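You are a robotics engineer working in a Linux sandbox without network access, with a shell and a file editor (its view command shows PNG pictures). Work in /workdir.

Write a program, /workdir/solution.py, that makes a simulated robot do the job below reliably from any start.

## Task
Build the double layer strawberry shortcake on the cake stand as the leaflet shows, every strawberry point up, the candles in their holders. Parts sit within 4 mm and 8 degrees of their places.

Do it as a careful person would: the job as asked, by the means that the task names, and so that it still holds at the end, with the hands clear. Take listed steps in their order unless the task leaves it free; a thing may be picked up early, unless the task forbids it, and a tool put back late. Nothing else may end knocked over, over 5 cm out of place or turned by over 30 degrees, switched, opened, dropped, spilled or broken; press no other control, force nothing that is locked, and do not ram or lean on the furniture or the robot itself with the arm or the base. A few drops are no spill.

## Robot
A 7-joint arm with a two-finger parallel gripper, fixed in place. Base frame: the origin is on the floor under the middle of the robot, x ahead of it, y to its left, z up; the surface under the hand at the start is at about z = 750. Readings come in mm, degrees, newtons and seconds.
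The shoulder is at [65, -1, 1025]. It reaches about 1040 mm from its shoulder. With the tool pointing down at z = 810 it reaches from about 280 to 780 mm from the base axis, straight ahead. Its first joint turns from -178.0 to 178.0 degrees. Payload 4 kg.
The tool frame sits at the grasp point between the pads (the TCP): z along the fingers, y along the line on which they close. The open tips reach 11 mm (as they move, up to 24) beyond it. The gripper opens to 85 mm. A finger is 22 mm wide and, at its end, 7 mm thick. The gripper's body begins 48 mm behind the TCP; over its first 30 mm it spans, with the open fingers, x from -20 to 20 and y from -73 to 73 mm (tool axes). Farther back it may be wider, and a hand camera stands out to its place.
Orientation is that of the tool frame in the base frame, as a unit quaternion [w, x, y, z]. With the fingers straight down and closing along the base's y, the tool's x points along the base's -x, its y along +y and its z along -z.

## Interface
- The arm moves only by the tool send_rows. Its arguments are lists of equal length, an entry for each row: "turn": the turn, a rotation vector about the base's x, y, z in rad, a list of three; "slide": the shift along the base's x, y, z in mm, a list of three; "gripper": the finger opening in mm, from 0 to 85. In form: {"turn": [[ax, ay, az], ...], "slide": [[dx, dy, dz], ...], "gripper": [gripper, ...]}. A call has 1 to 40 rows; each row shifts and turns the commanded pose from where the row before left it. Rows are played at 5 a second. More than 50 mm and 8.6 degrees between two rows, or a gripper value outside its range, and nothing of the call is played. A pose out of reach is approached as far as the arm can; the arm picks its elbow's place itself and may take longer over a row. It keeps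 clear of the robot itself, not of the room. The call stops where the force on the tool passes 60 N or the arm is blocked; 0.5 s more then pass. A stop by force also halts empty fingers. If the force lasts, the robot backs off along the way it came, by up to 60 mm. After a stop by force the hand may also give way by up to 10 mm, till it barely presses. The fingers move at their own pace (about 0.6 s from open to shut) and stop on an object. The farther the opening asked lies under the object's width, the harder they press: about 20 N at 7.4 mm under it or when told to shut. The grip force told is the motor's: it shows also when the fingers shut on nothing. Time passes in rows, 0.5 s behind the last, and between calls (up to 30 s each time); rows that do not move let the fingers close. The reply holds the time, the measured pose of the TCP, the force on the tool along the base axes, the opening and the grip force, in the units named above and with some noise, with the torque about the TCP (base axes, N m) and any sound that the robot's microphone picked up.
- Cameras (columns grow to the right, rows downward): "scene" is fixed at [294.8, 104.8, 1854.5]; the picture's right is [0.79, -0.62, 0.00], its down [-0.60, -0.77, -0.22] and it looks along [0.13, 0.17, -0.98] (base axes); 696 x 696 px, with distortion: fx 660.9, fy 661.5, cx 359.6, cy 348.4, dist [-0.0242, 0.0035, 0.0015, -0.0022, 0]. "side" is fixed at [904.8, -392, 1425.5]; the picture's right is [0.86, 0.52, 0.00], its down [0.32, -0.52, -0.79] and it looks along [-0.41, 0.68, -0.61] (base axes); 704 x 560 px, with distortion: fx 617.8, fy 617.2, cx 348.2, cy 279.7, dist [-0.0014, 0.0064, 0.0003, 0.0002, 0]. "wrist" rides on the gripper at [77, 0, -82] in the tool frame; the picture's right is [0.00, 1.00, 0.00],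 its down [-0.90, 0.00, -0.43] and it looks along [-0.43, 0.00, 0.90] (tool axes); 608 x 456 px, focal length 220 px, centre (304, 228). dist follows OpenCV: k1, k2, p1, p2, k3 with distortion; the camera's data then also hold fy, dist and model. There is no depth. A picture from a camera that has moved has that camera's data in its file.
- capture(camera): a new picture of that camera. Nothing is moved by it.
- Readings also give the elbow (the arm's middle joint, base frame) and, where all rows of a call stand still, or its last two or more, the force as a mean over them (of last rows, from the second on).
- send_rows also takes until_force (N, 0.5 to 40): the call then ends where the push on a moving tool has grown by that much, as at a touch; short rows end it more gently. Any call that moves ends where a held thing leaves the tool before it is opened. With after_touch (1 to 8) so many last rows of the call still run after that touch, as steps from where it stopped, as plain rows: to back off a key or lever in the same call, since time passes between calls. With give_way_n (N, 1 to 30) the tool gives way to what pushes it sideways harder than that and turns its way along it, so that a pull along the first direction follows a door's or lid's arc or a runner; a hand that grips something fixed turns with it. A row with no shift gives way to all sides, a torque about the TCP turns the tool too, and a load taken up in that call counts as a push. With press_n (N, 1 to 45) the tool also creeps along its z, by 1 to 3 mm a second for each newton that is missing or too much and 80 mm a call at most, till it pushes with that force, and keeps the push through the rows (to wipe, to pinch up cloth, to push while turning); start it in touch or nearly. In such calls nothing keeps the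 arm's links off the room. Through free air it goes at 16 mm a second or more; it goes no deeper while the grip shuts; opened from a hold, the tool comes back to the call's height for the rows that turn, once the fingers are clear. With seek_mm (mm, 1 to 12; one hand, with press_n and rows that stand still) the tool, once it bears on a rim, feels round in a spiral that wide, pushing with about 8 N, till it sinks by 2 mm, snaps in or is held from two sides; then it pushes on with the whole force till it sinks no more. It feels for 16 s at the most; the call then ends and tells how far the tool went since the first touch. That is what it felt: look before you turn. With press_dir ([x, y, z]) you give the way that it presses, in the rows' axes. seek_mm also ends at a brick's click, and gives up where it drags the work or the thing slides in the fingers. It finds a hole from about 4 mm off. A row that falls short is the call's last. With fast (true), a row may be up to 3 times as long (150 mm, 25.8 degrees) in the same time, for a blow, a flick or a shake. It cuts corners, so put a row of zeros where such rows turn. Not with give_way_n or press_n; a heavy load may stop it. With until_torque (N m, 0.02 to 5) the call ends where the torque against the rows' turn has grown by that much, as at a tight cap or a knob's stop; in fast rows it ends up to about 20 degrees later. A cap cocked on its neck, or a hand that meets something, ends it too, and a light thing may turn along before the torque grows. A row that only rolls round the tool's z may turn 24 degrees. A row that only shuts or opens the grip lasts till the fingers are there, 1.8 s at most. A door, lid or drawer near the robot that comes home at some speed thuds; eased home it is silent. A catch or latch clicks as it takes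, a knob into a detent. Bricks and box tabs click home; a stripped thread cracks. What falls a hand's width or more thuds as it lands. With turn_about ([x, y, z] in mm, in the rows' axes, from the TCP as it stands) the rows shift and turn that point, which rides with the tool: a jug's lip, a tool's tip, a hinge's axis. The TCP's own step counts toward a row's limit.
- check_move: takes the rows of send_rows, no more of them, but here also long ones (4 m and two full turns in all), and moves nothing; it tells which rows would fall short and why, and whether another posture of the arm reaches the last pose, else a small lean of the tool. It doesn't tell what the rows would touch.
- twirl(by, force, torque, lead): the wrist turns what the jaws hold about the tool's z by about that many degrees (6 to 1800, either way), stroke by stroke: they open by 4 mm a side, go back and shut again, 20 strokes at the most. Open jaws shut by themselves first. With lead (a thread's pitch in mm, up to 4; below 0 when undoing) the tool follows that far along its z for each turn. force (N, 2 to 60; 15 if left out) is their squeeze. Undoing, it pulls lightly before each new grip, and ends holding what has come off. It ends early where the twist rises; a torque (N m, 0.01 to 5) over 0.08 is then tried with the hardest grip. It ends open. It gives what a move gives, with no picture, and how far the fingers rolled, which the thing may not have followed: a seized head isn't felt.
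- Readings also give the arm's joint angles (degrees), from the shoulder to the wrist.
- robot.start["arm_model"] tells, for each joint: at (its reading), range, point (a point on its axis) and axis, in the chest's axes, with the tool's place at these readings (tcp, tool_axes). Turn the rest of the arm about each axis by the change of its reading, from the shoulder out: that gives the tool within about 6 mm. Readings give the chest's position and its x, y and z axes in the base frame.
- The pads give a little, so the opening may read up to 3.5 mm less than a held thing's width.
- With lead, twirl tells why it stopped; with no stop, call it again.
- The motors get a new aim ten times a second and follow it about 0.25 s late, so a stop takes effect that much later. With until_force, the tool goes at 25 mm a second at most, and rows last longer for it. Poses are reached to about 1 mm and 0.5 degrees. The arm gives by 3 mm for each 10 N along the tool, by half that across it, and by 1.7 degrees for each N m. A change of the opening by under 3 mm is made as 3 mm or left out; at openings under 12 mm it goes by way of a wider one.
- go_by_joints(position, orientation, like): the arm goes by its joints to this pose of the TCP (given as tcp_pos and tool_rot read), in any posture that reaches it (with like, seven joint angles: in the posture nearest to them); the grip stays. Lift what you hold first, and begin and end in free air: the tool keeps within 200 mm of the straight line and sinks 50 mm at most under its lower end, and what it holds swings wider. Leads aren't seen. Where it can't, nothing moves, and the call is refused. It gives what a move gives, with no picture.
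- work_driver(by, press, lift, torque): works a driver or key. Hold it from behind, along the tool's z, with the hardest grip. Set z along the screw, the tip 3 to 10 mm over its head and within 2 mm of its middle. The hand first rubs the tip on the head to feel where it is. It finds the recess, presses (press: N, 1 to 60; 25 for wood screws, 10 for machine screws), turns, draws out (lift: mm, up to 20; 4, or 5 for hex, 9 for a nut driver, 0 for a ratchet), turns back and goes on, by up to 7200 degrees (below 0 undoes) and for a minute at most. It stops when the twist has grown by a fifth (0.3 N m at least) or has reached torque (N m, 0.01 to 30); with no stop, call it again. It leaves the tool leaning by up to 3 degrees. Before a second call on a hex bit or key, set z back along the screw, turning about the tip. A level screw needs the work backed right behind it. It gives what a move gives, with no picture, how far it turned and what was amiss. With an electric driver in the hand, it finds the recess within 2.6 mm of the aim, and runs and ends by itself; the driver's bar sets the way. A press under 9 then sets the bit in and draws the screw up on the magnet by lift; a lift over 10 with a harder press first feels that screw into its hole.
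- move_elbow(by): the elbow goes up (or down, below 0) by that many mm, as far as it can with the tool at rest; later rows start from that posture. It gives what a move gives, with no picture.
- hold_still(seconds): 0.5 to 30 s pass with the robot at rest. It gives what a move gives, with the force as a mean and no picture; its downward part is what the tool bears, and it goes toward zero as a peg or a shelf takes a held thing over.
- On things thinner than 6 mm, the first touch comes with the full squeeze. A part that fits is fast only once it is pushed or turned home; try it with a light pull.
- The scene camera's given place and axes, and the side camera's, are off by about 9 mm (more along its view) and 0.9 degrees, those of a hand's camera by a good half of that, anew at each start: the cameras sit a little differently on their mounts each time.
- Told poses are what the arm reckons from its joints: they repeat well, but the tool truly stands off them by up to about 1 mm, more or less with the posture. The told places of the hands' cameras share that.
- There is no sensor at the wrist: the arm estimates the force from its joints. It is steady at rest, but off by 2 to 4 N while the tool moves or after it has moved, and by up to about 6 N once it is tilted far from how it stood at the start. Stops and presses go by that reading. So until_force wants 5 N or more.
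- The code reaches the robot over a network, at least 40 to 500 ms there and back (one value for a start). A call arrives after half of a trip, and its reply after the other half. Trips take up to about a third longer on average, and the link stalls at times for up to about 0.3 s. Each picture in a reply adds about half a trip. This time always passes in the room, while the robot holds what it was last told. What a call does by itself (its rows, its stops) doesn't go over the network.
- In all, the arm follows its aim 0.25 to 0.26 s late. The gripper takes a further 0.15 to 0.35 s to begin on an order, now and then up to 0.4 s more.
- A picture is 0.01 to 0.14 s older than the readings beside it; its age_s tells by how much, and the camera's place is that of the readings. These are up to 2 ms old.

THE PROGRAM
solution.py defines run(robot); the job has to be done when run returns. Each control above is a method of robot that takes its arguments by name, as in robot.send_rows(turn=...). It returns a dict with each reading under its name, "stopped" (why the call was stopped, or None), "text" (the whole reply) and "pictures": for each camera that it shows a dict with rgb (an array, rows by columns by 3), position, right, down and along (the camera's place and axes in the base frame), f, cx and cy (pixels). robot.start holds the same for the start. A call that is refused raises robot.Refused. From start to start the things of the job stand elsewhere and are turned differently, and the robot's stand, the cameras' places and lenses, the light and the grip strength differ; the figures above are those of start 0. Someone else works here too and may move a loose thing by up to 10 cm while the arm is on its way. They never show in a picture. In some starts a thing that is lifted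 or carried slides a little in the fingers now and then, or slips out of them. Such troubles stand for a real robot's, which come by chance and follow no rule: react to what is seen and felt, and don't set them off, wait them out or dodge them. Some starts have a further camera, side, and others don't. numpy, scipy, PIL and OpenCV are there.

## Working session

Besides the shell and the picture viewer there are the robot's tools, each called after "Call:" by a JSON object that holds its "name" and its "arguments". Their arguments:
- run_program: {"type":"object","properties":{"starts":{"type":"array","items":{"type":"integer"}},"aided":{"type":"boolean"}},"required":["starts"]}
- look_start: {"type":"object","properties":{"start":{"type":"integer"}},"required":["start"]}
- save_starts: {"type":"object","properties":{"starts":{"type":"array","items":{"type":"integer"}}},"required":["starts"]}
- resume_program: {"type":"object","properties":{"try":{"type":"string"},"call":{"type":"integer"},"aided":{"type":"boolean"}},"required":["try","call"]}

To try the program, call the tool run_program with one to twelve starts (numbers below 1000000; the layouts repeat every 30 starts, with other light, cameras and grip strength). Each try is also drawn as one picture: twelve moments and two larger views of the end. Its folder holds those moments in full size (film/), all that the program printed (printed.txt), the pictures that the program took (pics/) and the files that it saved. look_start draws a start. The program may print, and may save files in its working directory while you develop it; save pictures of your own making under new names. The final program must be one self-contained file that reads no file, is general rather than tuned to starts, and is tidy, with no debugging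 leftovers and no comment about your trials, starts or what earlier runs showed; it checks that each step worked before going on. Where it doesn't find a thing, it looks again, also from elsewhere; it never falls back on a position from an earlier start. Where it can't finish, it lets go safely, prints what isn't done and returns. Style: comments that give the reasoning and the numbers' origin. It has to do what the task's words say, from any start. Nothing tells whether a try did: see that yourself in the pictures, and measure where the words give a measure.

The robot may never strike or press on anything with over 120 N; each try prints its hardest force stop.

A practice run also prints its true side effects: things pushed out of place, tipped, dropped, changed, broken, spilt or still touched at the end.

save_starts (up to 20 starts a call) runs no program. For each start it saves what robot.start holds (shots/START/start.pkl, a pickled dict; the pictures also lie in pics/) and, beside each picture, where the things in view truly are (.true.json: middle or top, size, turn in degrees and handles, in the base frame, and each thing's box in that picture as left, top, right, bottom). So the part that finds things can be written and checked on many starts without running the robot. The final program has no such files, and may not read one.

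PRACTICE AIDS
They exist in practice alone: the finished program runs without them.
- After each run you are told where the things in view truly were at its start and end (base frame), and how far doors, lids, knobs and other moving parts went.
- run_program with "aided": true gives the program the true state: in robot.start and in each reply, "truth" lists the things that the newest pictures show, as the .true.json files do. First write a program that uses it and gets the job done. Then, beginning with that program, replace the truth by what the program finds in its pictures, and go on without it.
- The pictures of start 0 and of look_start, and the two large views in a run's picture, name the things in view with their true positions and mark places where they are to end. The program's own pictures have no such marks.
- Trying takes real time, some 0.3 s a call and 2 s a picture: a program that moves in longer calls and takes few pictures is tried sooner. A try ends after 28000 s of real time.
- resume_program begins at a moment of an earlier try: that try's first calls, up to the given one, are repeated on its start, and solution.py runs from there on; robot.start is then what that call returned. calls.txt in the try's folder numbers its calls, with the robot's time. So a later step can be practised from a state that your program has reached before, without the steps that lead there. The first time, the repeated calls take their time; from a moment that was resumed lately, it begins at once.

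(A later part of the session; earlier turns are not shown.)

```bash
cd /workdir; ls; ls dev src runs; cat src/a1.py
```

```text
dev
pics
runs
shots
solution.py
src
start0
view
dev:
ba0.py
crop.py
geo.py
he0.npy
leaf.py
leafplane.npy
lib0.py
m1.py
m2.py
m3.py
m4.py
mont.py
rect.py
t1.py
t10.py
t11.py
t12.py
t13.py
t14.py
t15.py
t16.py
t2.py
t3.py
t4.py
t5.py
t6.py
t7.py
t8.py
t9.py

runs:
002_start0
003_start0
004_start0
005_start0
006_start0
007_start0
008_start0
009_start0
010_start0
011_start0
012_start0
013_start0
014_start0
015_start0
016_start0
017_start0
018_start1
019_start11
019_start13
019_start2
019_start3
019_start4
019_start5
019_start6
019_start7

src:
a1.py
import numpy as np, cv2, pickle
def print(*a): open("log.txt","a").write(" ".join(str(x) for x in a)+"\n")
from scipy.spatial.transform import Rotation
UP=np.array([0,0,1.]); CAM=np.array([77.,0,-82])
def flat(a,r=1.): a=np.radians(a); return np.array([r*np.cos(a),r*np.sin(a),0.])
def azim(v): return np.degrees(np.arctan2(v[1],v[0]))
def wrap(a,p=360.): return (a+p/2)%p-p/2
def at(p,z): return np.array([p[0],p[1],z],float)
def spin(axis,deg): return Rotation.from_rotvec(np.radians(deg)*np.asarray(axis,float)).as_matrix()
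def pointing(az,lean=0.):
    h=flat(az); t=np.radians(lean); z=-np.cos(t)*UP+np.sin(t)*h; x=np.cos(t)*h+np.sin(t)*UP
    return np.column_stack([x,np.cross(z,x),z])
def tip_reach(w): return 24-57.15*(1-np.sqrt(1-((w/2-6)/57.15)**2))
def ease(n): return (1-np.cos(np.linspace(0,np.pi,n+1)[1:]))/2
def line(a,b,speed=200.,turn=38.):
    (p,R),(q,Q)=a,b; rv=Rotation.from_matrix(Q@R.T).as_rotvec()
    n=int(np.ceil(max(np.linalg.norm(q-p)/speed,np.degrees(np.linalg.norm(rv))/turn)*5*np.pi/2)); n=max(n,1)
    return [(p+(q-p)*s,Rotation.from_rotvec(rv*s).as_matrix()@R) for s in ease(n)]
def rolled(p,R,pivot,az,deg):
    Q=spin(flat(az-90),deg); return pivot+Q@(p-pivot),Q@R
class Hand:
    def __init__(s,robot): s.robot=robot; s.state=robot.start; s.opening=85.; s.n=0
    @property
    def pos(s): return np.array(s.state['tcp_pos'],float)
    @property
    def rot(s): w,x,y,z=s.state['tool_rot']; return Rotation.from_quat([x,y,z,w]).as_matrix()
    def follow(s,poses,rest=1,**kw):
        poses=[(s.pos,s.rot)]+list(poses); poses+=[poses[-1]]*rest
        turn=[Rotation.from_matrix(b[1]@a[1].T).as_rotvec().tolist() for a,b in zip(poses,poses[1:])]
        slide=[(b[0]-a[0]).tolist() for a,b in zip(poses,poses[1:])]
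        for i in range(0,len(turn),40):
            s.state=s.robot.send_rows(turn=turn[i:i+40],slide=slide[i:i+40],gripper=[s.opening]*len(turn[i:i+40]),**kw)
            if s.state['stopped']: print('  STOP',s.state['stopped']); return False
        if np.linalg.norm(s.pos-poses[-1][0])>4: print('  SHORT',s.pos,poses[-1][0],s.state['joint angles'])
        return True
    def move(s,p,R=None,speed=200.,**kw): return s.follow(line((s.pos,s.rot),(p,s.rot if R is None else R),speed),**kw)
    def travel(s,p,R,height,speed=200.):
        h=max(height,0); way=[(s.pos,s.rot)]
        if s.pos[2]<h-2: way.append((at(s.pos,h),s.rot))
        a0,a1=azim(np.cross(UP,s.rot[:,1])*-1),azim(np.cross(UP,R[:,1])*-1)
        r0,r1=wrap(a0-azim(s.pos)),wrap(a1-azim(p)); top=at(p,max(h,p[2]))
        if abs(r1-r0)>140:
            mid=(way[-1][0]+top)/2; way.append((mid,pointing(azim(mid)+(r0+r1)/2)))
        way.append((top,R))
        if p[2]<h-1: way.append((p,R))
        return s.follow([x for a,b in zip(way,way[1:]) for x in line(a,b,speed)])
    def grip(s,g,rows=3): s.opening=float(g); s.follow([],rest=rows)
    def show(s,tag):
        l=s.state; print(f"{tag} t{l['time']:.0f}",l['tcp_pos'],'F',l['force'],'g',s.opening,'w',l['width'],'gf',l['grip_force'])
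    def look(s,tag,cam='wrist'):
        r=s.robot.capture(camera=cam); s.n+=1; pic=dict(r['pictures'][cam]); pic['rgb']=None
        pickle.dump(dict(pic=pic,truth=r['truth'],state={k:v for k,v in s.state.items() if k not in('pictures','truth')},png=cv2.imencode('.png',r['pictures'][cam]['rgb'])[1]),open(f'{s.n:03d}_{tag}.pkl','wb'))
        return r['truth']
def find(T,n):
    t=[t for t in T if n in t['name']]; return t[0] if t else None
def over(H,c,z,height=205.,lean=10.,az=None,clear=930):
    R=pointing(azim(c) if az is None else az,lean); H.travel(at(c,z+height)-R@CAM,R,clear)
def near_az(az,p,period=180.): return azim(p)+wrap(az-azim(p),period)
def brief(t): return None if t is None else (t['centre'],t['yaw'],t['tilt'])
def run(robot):
    H=Hand(robot); T=robot.start['truth']; S=np.array(find(T,'stand')['centre']); board=762.; kit=find(T,'stand')['yaw']
    R=pointing(azim(S),5); p=at(S,1130)-R@CAM-flat(azim(S),60)
    q=Rotation.from_matrix(R).as_quat(); H.state=robot.go_by_joints(position=p.tolist(),orientation=[q[3],*q[:3]],like=[azim(S),20,0,90,0,70,0]); H.show('over')
    T=H.look('survey'); berries=[np.array(t['centre']) for t in T if 'straw' in t['name']]
    berries.append(S+spin(UP,kit)@[381,-185,0]) if len(berries)<14 else 0
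    if len(berries)<14: print('only',len(berries))
    B=np.array(find(T,'bottom')['centre']); U=np.array(find(T,'top')['centre'])
    G=np.mean([b for b in berries if (b-S)@flat(kit)<0],0)
    for da,lean,d in [(0,0,190),(0,28,180),(-80,20,170),(-80,-12,200),(80,-12,200),(80,20,170)]:
        R=pointing(azim(G)+da,lean); view=R@[-.25,0,.97]; H.travel(at(G,board+15)-view*(d+30)-R@CAM,R,880); H.look('cal')
    # bottom
    surf=board+66; over(H,S,board+62); T=H.look('stand'); 
    over(H,B,surf); T=H.look('bottom')
    for k in range(6):
        t=find(T,'bottom'); C=np.array(t['centre']); S=np.array(find(T,'stand')['centre']); surf=t['foot_top_z'][0]+38; dyaw=wrap(kit-t['yaw'],45); d=at(S-C,0)
        print('bottom',brief(t),brief(find(T,'stand')))
        if np.linalg.norm(d)<1.5 and abs(dyaw)<1.1: break
        angs=t['yaw']+22.5+45*np.arange(8); far=np.linalg.norm(d)>30
        if far: a=angs[np.argmin(abs(wrap(angs-azim(d))))]
        else: a=min(angs,key=lambda a:abs((d-flat(a+dyaw,96)+flat(a,96))@flat(a+90)))
        p=at(C+flat(a,80),surf+2.5+23.8); az=near_az(a,p); R=pointing(az)
        H.opening=40.; H.travel(p+50*UP,R,915); H.look('peak'); H.move(p,speed=60); 
        for g in (25,22,19): H.grip(g,8)
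        H.show('pinched')
        q=at(S+flat(a+dyaw,80),board+62.5+2.5+23.8); Q=pointing(az+dyaw)
        if far:
            H.move(p+9*UP,speed=20); H.show('nose up'); print(brief(find(H.look('nose'),'bottom')))
            H.move(at(q,p[2]+7),Q,speed=70); H.show('dragged'); print(brief(find(H.look('dragged'),'bottom')))
        else:
            H.move(p+5*UP,speed=20); H.move(q+5*UP,Q,speed=15)
        H.move(q+UP,Q,speed=20); H.show('down'); H.grip(40,5)
        over(H,S,board+62,clear=915); T=H.look('bottom_on')
    def berry(slot,az,base,clear,tag):
        b=berries.pop(0); R=pointing(near_az(az,slot)); H.opening=45.
        Rp=pointing(near_az(az,slot)-azim(slot)+azim(b))
        for k in range(4):
            H.travel(at(b,board+32+70),Rp,clear); T=H.look('berry'); c=[t for t in T if 'straw' in t['name'] and t['centre'][2]<790]
            c=[t for t in c if min([np.linalg.norm(o-t['centre']) for o in berries]+[99])>10]
            if not c: print('BERRY NOT SEEN',b); break
            t=min(c,key=lambda t:np.linalg.norm(b-t['centre'])); e=np.linalg.norm(b-t['centre']); b=np.array(t['centre'])
            if e>3: print('MOVED',e,brief(t))
            if e<15: break
        H.move(at(b,board+32),speed=100); H.grip(25,4); H.move(at(b,board+32+25),speed=100); H.look('held')
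        w=H.state['width'],H.state['grip_force']
        over(H,slot[3],base,clear=clear); T=H.look(tag+'_pre'); 
        c=[t for t in T if 'straw' in t['name']]; t=min(c,key=lambda t:np.linalg.norm(H.pos-t['centre']))
        inhand=np.round((t['centre']-H.pos)@H.rot,0)
        H.travel(at(slot,base+32+35),R,base+32+45); H.move(at(slot,base+32+.5),speed=50); F=H.state['force']; gf=H.state['grip_force']; H.grip(38,3)
        over(H,slot[3],base,clear=base+32+45); T=H.look(tag+'_post')
        c=[t for t in T if 'straw' in t['name']]; t=min(c,key=lambda t:np.linalg.norm(at(slot,base+15)-t['centre']))
        print('berry',w,'inhand',inhand,'F',F[2],gf,'err',np.round(t['centre']-at(slot,base+15),1),t['tilt'])
        return T
    class Slot(list): pass
    t=find(T,'bottom'); C=np.array(t['centre']); yaw=t['yaw']; surf=t['foot_top_z'][0]+38
    for k in range(8):
        a=yaw+45*k; s=C+flat(a,76); T=berry([s[0],s[1],0,C],a+90,surf,910,'low')
    t=find(T,'bottom'); print('bottom',brief(t)); C=np.array(t['centre']); yaw=t['yaw']; peaks=t['foot_top_z'][1]
    # top
    H.opening=72.; over(H,U,board+66,height=170,lean=15); T=H.look('top'); t=find(T,'top'); U=np.array(t['centre']); print('top',brief(t))
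    az=near_az(t['yaw']+30,U,120); R=pointing(az,12); dyaw=wrap(yaw-t['yaw'],45)
    p=at(U+flat(az,15),board+67+11*np.sin(np.radians(12)))-R[:,2]*tip_reach(53)
    H.move(p+40*UP,R); H.look('top_near'); H.move(p,speed=50); H.move(p)
    for g in (62.5,59.5,56.5,53.5,50.5,47.5): H.grip(g,8)
    H.show('pinched'); H.look('top_pinched')
    def rel(tag):
        t=find(H.look(tag),'top'); H.show(f"{tag} {brief(t)} {np.round((t['centre']-H.pos)@H.rot,0)}"); return t
    piv=at(U-flat(az,62),board+28); H.follow([(lambda a,b:(a+2*UP*min(1,4*s),b))(*rolled(p,R,piv,az,26*s)) for s in ease(18)]); rel('rolled')
    q=at(C,0)+spin(UP,dyaw)@(p-at(U,0))+(peaks-board-28)*UP; Q=spin(UP,dyaw)@R; piv=at(C-flat(az+dyaw,86),peaks)
    q1,Q1=rolled(q,Q,piv,az+dyaw,26)
    H.move(at(H.pos,q1[2]+30),speed=60); rel('lifted'); H.move(q1+30*UP,Q1,speed=70); rel('carried'); H.move(q1+6*UP,speed=30)
    H.follow([(lambda a,b:(a+UP*(6-5*s),b))(*rolled(q,Q,piv,az+dyaw,26*(1-s))) for s in ease(18)]); t=rel('landed')
    for k in range(2):
        d=at(C-t['centre'],0); e=wrap(yaw-t['yaw'],15)
        if np.linalg.norm(d)<1.5 and abs(e)<1.1 or H.state['grip_force']<2: break
        p,R=H.pos,H.rot; q=at(C,0)+spin(UP,e)@(p-at(t['centre'],0)); Q=spin(UP,e)@R
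        a=rolled(p+3*UP,R,piv,az+dyaw,4); b=rolled(q+3*UP,Q,piv,az+dyaw,4)
        H.follow(line((p,R),a,20,8)+line(a,b,15,8)+line(b,(q,Q),20,8)); t=rel('nudged')
    H.grip(70,10); surf=peaks+38; over(H,C,surf,clear=surf+60); T=H.look('top_on'); t=find(T,'top'); print('top',brief(t)); U=np.array(t['centre']); yaw=t['yaw']
    for k in range(6):
        a=yaw+60*k; s=U+flat(a,72); T=berry([s[0],s[1],0,U],a+90,surf,surf+80,'high')
    t=find(T,'top'); print('top',brief(t)); U=np.array(t['centre']); yaw=t['yaw']
    S0=np.array(find(robot.start['truth'],'stand')['centre'])
    for k in range(3):
        K=S0+spin(UP,kit)@[50*(k-1),-185,0]; h=U+flat(yaw+90+120*k,27); R=pointing(azim(U)); H.opening=26.; clear=surf+80+60
        H.travel(at(K,board+65+50),R,clear); H.look('candle'); H.move(at(K,board+65),speed=80); H.move(at(K,board+65)); H.grip(4,5); H.look('candle_pinched'); H.move(at(K,board+65+30),speed=50); H.look('candle_held'); H.show('candle')
        z=surf+15+56
        H.travel(at(h,z+10),R,clear); H.move(at(h,z+8)); H.look('candle_over'); H.move(at(h,z-14),speed=15); H.show('in'); H.look('candle_in'); H.grip(20,3); H.move(at(h,z+50),speed=80); H.look('candle_left')
    over(H,U,surf,clear=surf+120); H.look('end')
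```

```bash
cd /workdir; cat dev/geo.py; cat dev/ba0.py; cat dev/mont.py; ls runs/019_start2 | head -130 | tr '\n' ' '
```

```text
import numpy as np, cv2, pickle
from scipy.spatial.transform import Rotation as Rot
def camR(p): 
    M=np.column_stack([p['right'],p['down'],p['along']]); u,_,vt=np.linalg.svd(M); return u@vt
def K(p): return np.array([[p['f'],0,p['cx']],[0,p.get('fy',p['f']),p['cy']],[0,0,1.]])
def ray(p,uv):
    n=cv2.undistortPoints(np.array(uv,float).reshape(-1,1,2),K(p),np.array(p.get('dist',np.zeros(5)),float)).reshape(-1,2)
    d=np.c_[n,np.ones(len(n))]@camR(p).T
    return d/np.linalg.norm(d,axis=1,keepdims=True)
def tri(os,ds):
    A=np.zeros((3,3));b=np.zeros(3)
    for o,d in zip(os,ds):
        M=np.eye(3)-np.outer(d,d);A+=M;b+=M@o
    return np.linalg.solve(A,b)
class Kin:
    def __init__(s,m):
        s.at=np.radians(m['at']); s.pt=np.array(m['point'])+[0,0,1024.7]; s.ax=np.array(m['axis']); s.ax/=np.linalg.norm(s.ax,axis=1,keepdims=True)
        s.tcp=np.array(m['tcp'])+[0,0,1024.7]; s.R=np.array(m['tool_axes']).T
    def fk(s,q):
        R=np.eye(3);t=np.zeros(3);pts=[]
        for i in range(7):
            pts.append(R@s.pt[i]+t)
            Q=Rot.from_rotvec(s.ax[i]*(np.radians(q[i])-s.at[i])).as_matrix()
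            t=R@(s.pt[i]-Q@s.pt[i])+t;R=R@Q
        return R@s.tcp+t,R@s.R,np.array(pts)
import sys; sys.path.insert(0,'dev')
from geo import *
import json
from scipy.optimize import least_squares
from scipy import ndimage as ndi
def blobs(rgb):
    f=cv2.GaussianBlur(rgb.astype(np.float32),(0,0),0.6)
    R,G,B=f[...,0],f[...,1],f[...,2]
    m=(G<0.36*R)&(B<0.42*R)&(R>40)
    m=ndi.binary_fill_holes(ndi.binary_closing(m,iterations=1)); m=ndi.binary_opening(m,iterations=2)
    lab,n=ndi.label(m); out=[]
    s=G-0.42*R
    for i in range(1,n+1):
        ys,xs=np.nonzero(lab==i)
        if len(xs)<120 or xs.min()<4 or ys.min()<4 or xs.max()>603 or ys.max()>451: continue
        c=np.array([xs.mean(),ys.mean()]); hull=cv2.convexHull(np.c_[xs,ys].astype(np.int32))
        M=np.zeros(m.shape,np.uint8); cv2.fillConvexPoly(M,hull,1)
        a=np.arange(32)*2*np.pi/32; d=np.c_[np.cos(a),np.sin(a)]; r=np.arange(0,60,.25)
        P=c+d[:,None]*r[None,:,None]
        r0=(ndi.map_coordinates(M.astype(float),[P[...,1],P[...,0]],order=1)>.5).sum(1)*.25
        t=np.arange(-3,3.01,.25); P=c+d[:,None]*(r0[:,None]+t)[...,None]
        v=ndi.map_coordinates(s,[P[...,1],P[...,0]],order=1)
        g=np.clip(np.diff(v,axis=1),0,None)**2; tt=(g*(t[1:]-.125)).sum(1)/(g.sum(1)+1e-9)
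        out.append((c,c+d*(r0+tt)[:,None]))
    return out
def cam(p,x):
    R=camR(p); return p['position']+R@x[3:6], R@Rot.from_rotvec(x[:3]).as_matrix()
def dirs(p,uv,x,off=(0.5,0.5),fs=1):
    o,R=cam(p,x); d=np.c_[(uv[:,0]+off[0]-p['cx'])/p['f']/fs,(uv[:,1]+off[1]-p['cy'])/p['f']/fs,np.ones(len(uv))]@R.T
    return o,d/np.linalg.norm(d,axis=1,keepdims=True)
def solid_res(o,d,c,z,r):
    t=(c[2]+z[None]-o[2])/d[:,2:3]; p=o[:2]+d[:,None,:2]*t[...,None]-c[:2]
    D=np.linalg.norm(p,axis=2); f=D-r; k=f.argmin(1); i=np.arange(len(d))
    n=p[i,k]/D[i,k][:,None]; sl=(n*d[:,:2]).sum(1)/d[:,2]
    return f[i,k]/np.sqrt(1+sl**2)/t[i,k]*220
if __name__=='__main__':
    T=[np.array(t['centre']) for t in json.load(open('shots/0/pics/000_scene.true.json'))['things'] if 'straw' in t['name']]
    T=np.array(T); obs=[]; pics=[]
    for f in [f'runs/003_start0/cal{i}.pkl' for i in range(7)]+[f'runs/002_start0/{n}.pkl' for n in ['b_top','b_side','c_top','s_top','t_top','t_top2','t_side']]:
        p=pickle.load(open(f,'rb'))['pictures']['wrist']; pics.append(p)
        for c,e in blobs(p['rgb']):
            o,d=dirs(p,c[None],np.zeros(6)); q=o+d[0]*(775-o[2])/d[0,2]; D=np.linalg.norm(T-q,axis=1)
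            if D.min()<20: obs.append((p,D.argmin(),e,f))
    print(len(obs))
    from scipy.interpolate import PchipInterpolator as I
    zk=np.array([0,2,5,9,13,17,21,25,28,30.]); zz=np.linspace(0,30,61)
    def res(x,free=False):
        r=I(zk,x[6:16])(zz); out=[]
        for p,k,e,f in obs:
            o,d=dirs(p,e,x[:6],x[16:18],x[18]); out.append(solid_res(o,d,np.r_[T[k,:2]+x[20+2*k:22+2*k],762+x[19]],zz,r))
        return np.concatenate(out+[x[20:]*3,[x[19]*10,(x[16]-.5)*300,(x[17]-.5)*300,(x[18]-1)*1e5],np.diff(x[6:16],2)*.3])
    x0=np.r_[np.zeros(6),10,12,13.5,14,13.5,12,10,7,4,1,.5,.5,1,0,np.zeros(26)]
    s=least_squares(res,x0,loss='soft_l1',f_scale=.4,x_scale='jac'); x=s.x
    np.set_printoptions(precision=2,suppress=True,linewidth=150)
    print(np.degrees(x[:3]),x[3:6],'prof',x[6:16],'off',x[16:18],'f',x[18]*220.1,'z',x[19]); print(x[20:]); r=res(x)[:32*len(obs)].reshape(-1,32); print(np.median(abs(r)))
    for f in dict.fromkeys(o[3] for o in obs): print(f,np.array([np.sqrt((r[i]**2).mean()) for i,o in enumerate(obs) if o[3]==f]))
    np.save('dev/he0.npy',x[:19])
import sys,pickle
from PIL import Image, ImageDraw
out=sys.argv[1]; cols=int(sys.argv[2]); sc=float(sys.argv[3]); fs=sys.argv[4:]
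ims=[]
for f in fs:
    if f.endswith('.pkl'):
        d=pickle.load(open(f,'rb')); im=Image.fromarray(list(d['pictures'].values())[0]['rgb'])
    else: im=Image.open(f).convert('RGB')
    im=im.resize((int(im.width*sc),int(im.height*sc)),Image.LANCZOS); ImageDraw.Draw(im).text((3,3),f.split('/')[-1],fill=(255,255,0)); ims.append(im)
w=max(i.width for i in ims);h=max(i.height for i in ims)
S=Image.new('RGB',(w*cols,h*((len(ims)+cols-1)//cols)))
for k,i in enumerate(ims): S.paste(i,((k%cols)*w,(k//cols)*h))
S.save(out)
001_survey.pkl 002_cal.pkl 003_cal.pkl 004_cal.pkl 005_cal.pkl 006_cal.pkl 007_cal.pkl 008_stand.pkl 009_bottom.pkl 010_peak.pkl 011_nose.pkl 012_dragged.pkl 013_bottom_on.pkl 014_berry.pkl 015_held.pkl 016_low_pre.pkl 017_low_post.pkl 018_berry.pkl 019_held.pkl 020_low_pre.pkl 021_low_post.pkl 022_berry.pkl 023_held.pkl 024_low_pre.pkl 025_low_post.pkl 026_berry.pkl 027_held.pkl 028_low_pre.pkl 029_low_post.pkl 030_berry.pkl 031_held.pkl 032_low_pre.pkl 033_low_post.pkl 034_berry.pkl 035_held.pkl 036_low_pre.pkl 037_low_post.pkl 038_berry.pkl 039_held.pkl 040_low_pre.pkl 041_low_post.pkl 042_berry.pkl 043_held.pkl 044_low_pre.pkl 045_low_post.pkl 046_top.pkl 047_top_near.pkl 048_top_pinched.pkl 049_rolled.pkl 050_lifted.pkl 051_carried.pkl 052_landed.pkl 053_top_on.pkl 054_berry.pkl 055_held.pkl 056_high_pre.pkl 057_high_post.pkl 058_berry.pkl 059_held.pkl 060_high_pre.pkl 061_high_post.pkl 062_berry.pkl 063_held.pkl 064_high_pre.pkl 065_high_post.pkl 066_berry.pkl 067_held.pkl 068_high_pre.pkl 069_high_post.pkl 070_berry.pkl 071_held.pkl 072_high_pre.pkl 073_high_post.pkl 074_berry.pkl 075_held.pkl 076_high_pre.pkl 077_high_post.pkl 078_candle.pkl 079_candle_pinched.pkl 080_candle_held.pkl 081_candle_over.pkl 082_candle_in.pkl 083_candle_left.pkl 084_candle.pkl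 085_candle_pinched.pkl 086_candle_held.pkl 087_candle_over.pkl 088_candle_in.pkl 089_candle_left.pkl 090_candle.pkl 091_candle_pinched.pkl 092_candle_held.pkl 093_candle_over.pkl 094_candle_in.pkl 095_candle_left.pkl 096_end.pkl calls.txt film film.png log.txt pics printed.txt solution.py 
```

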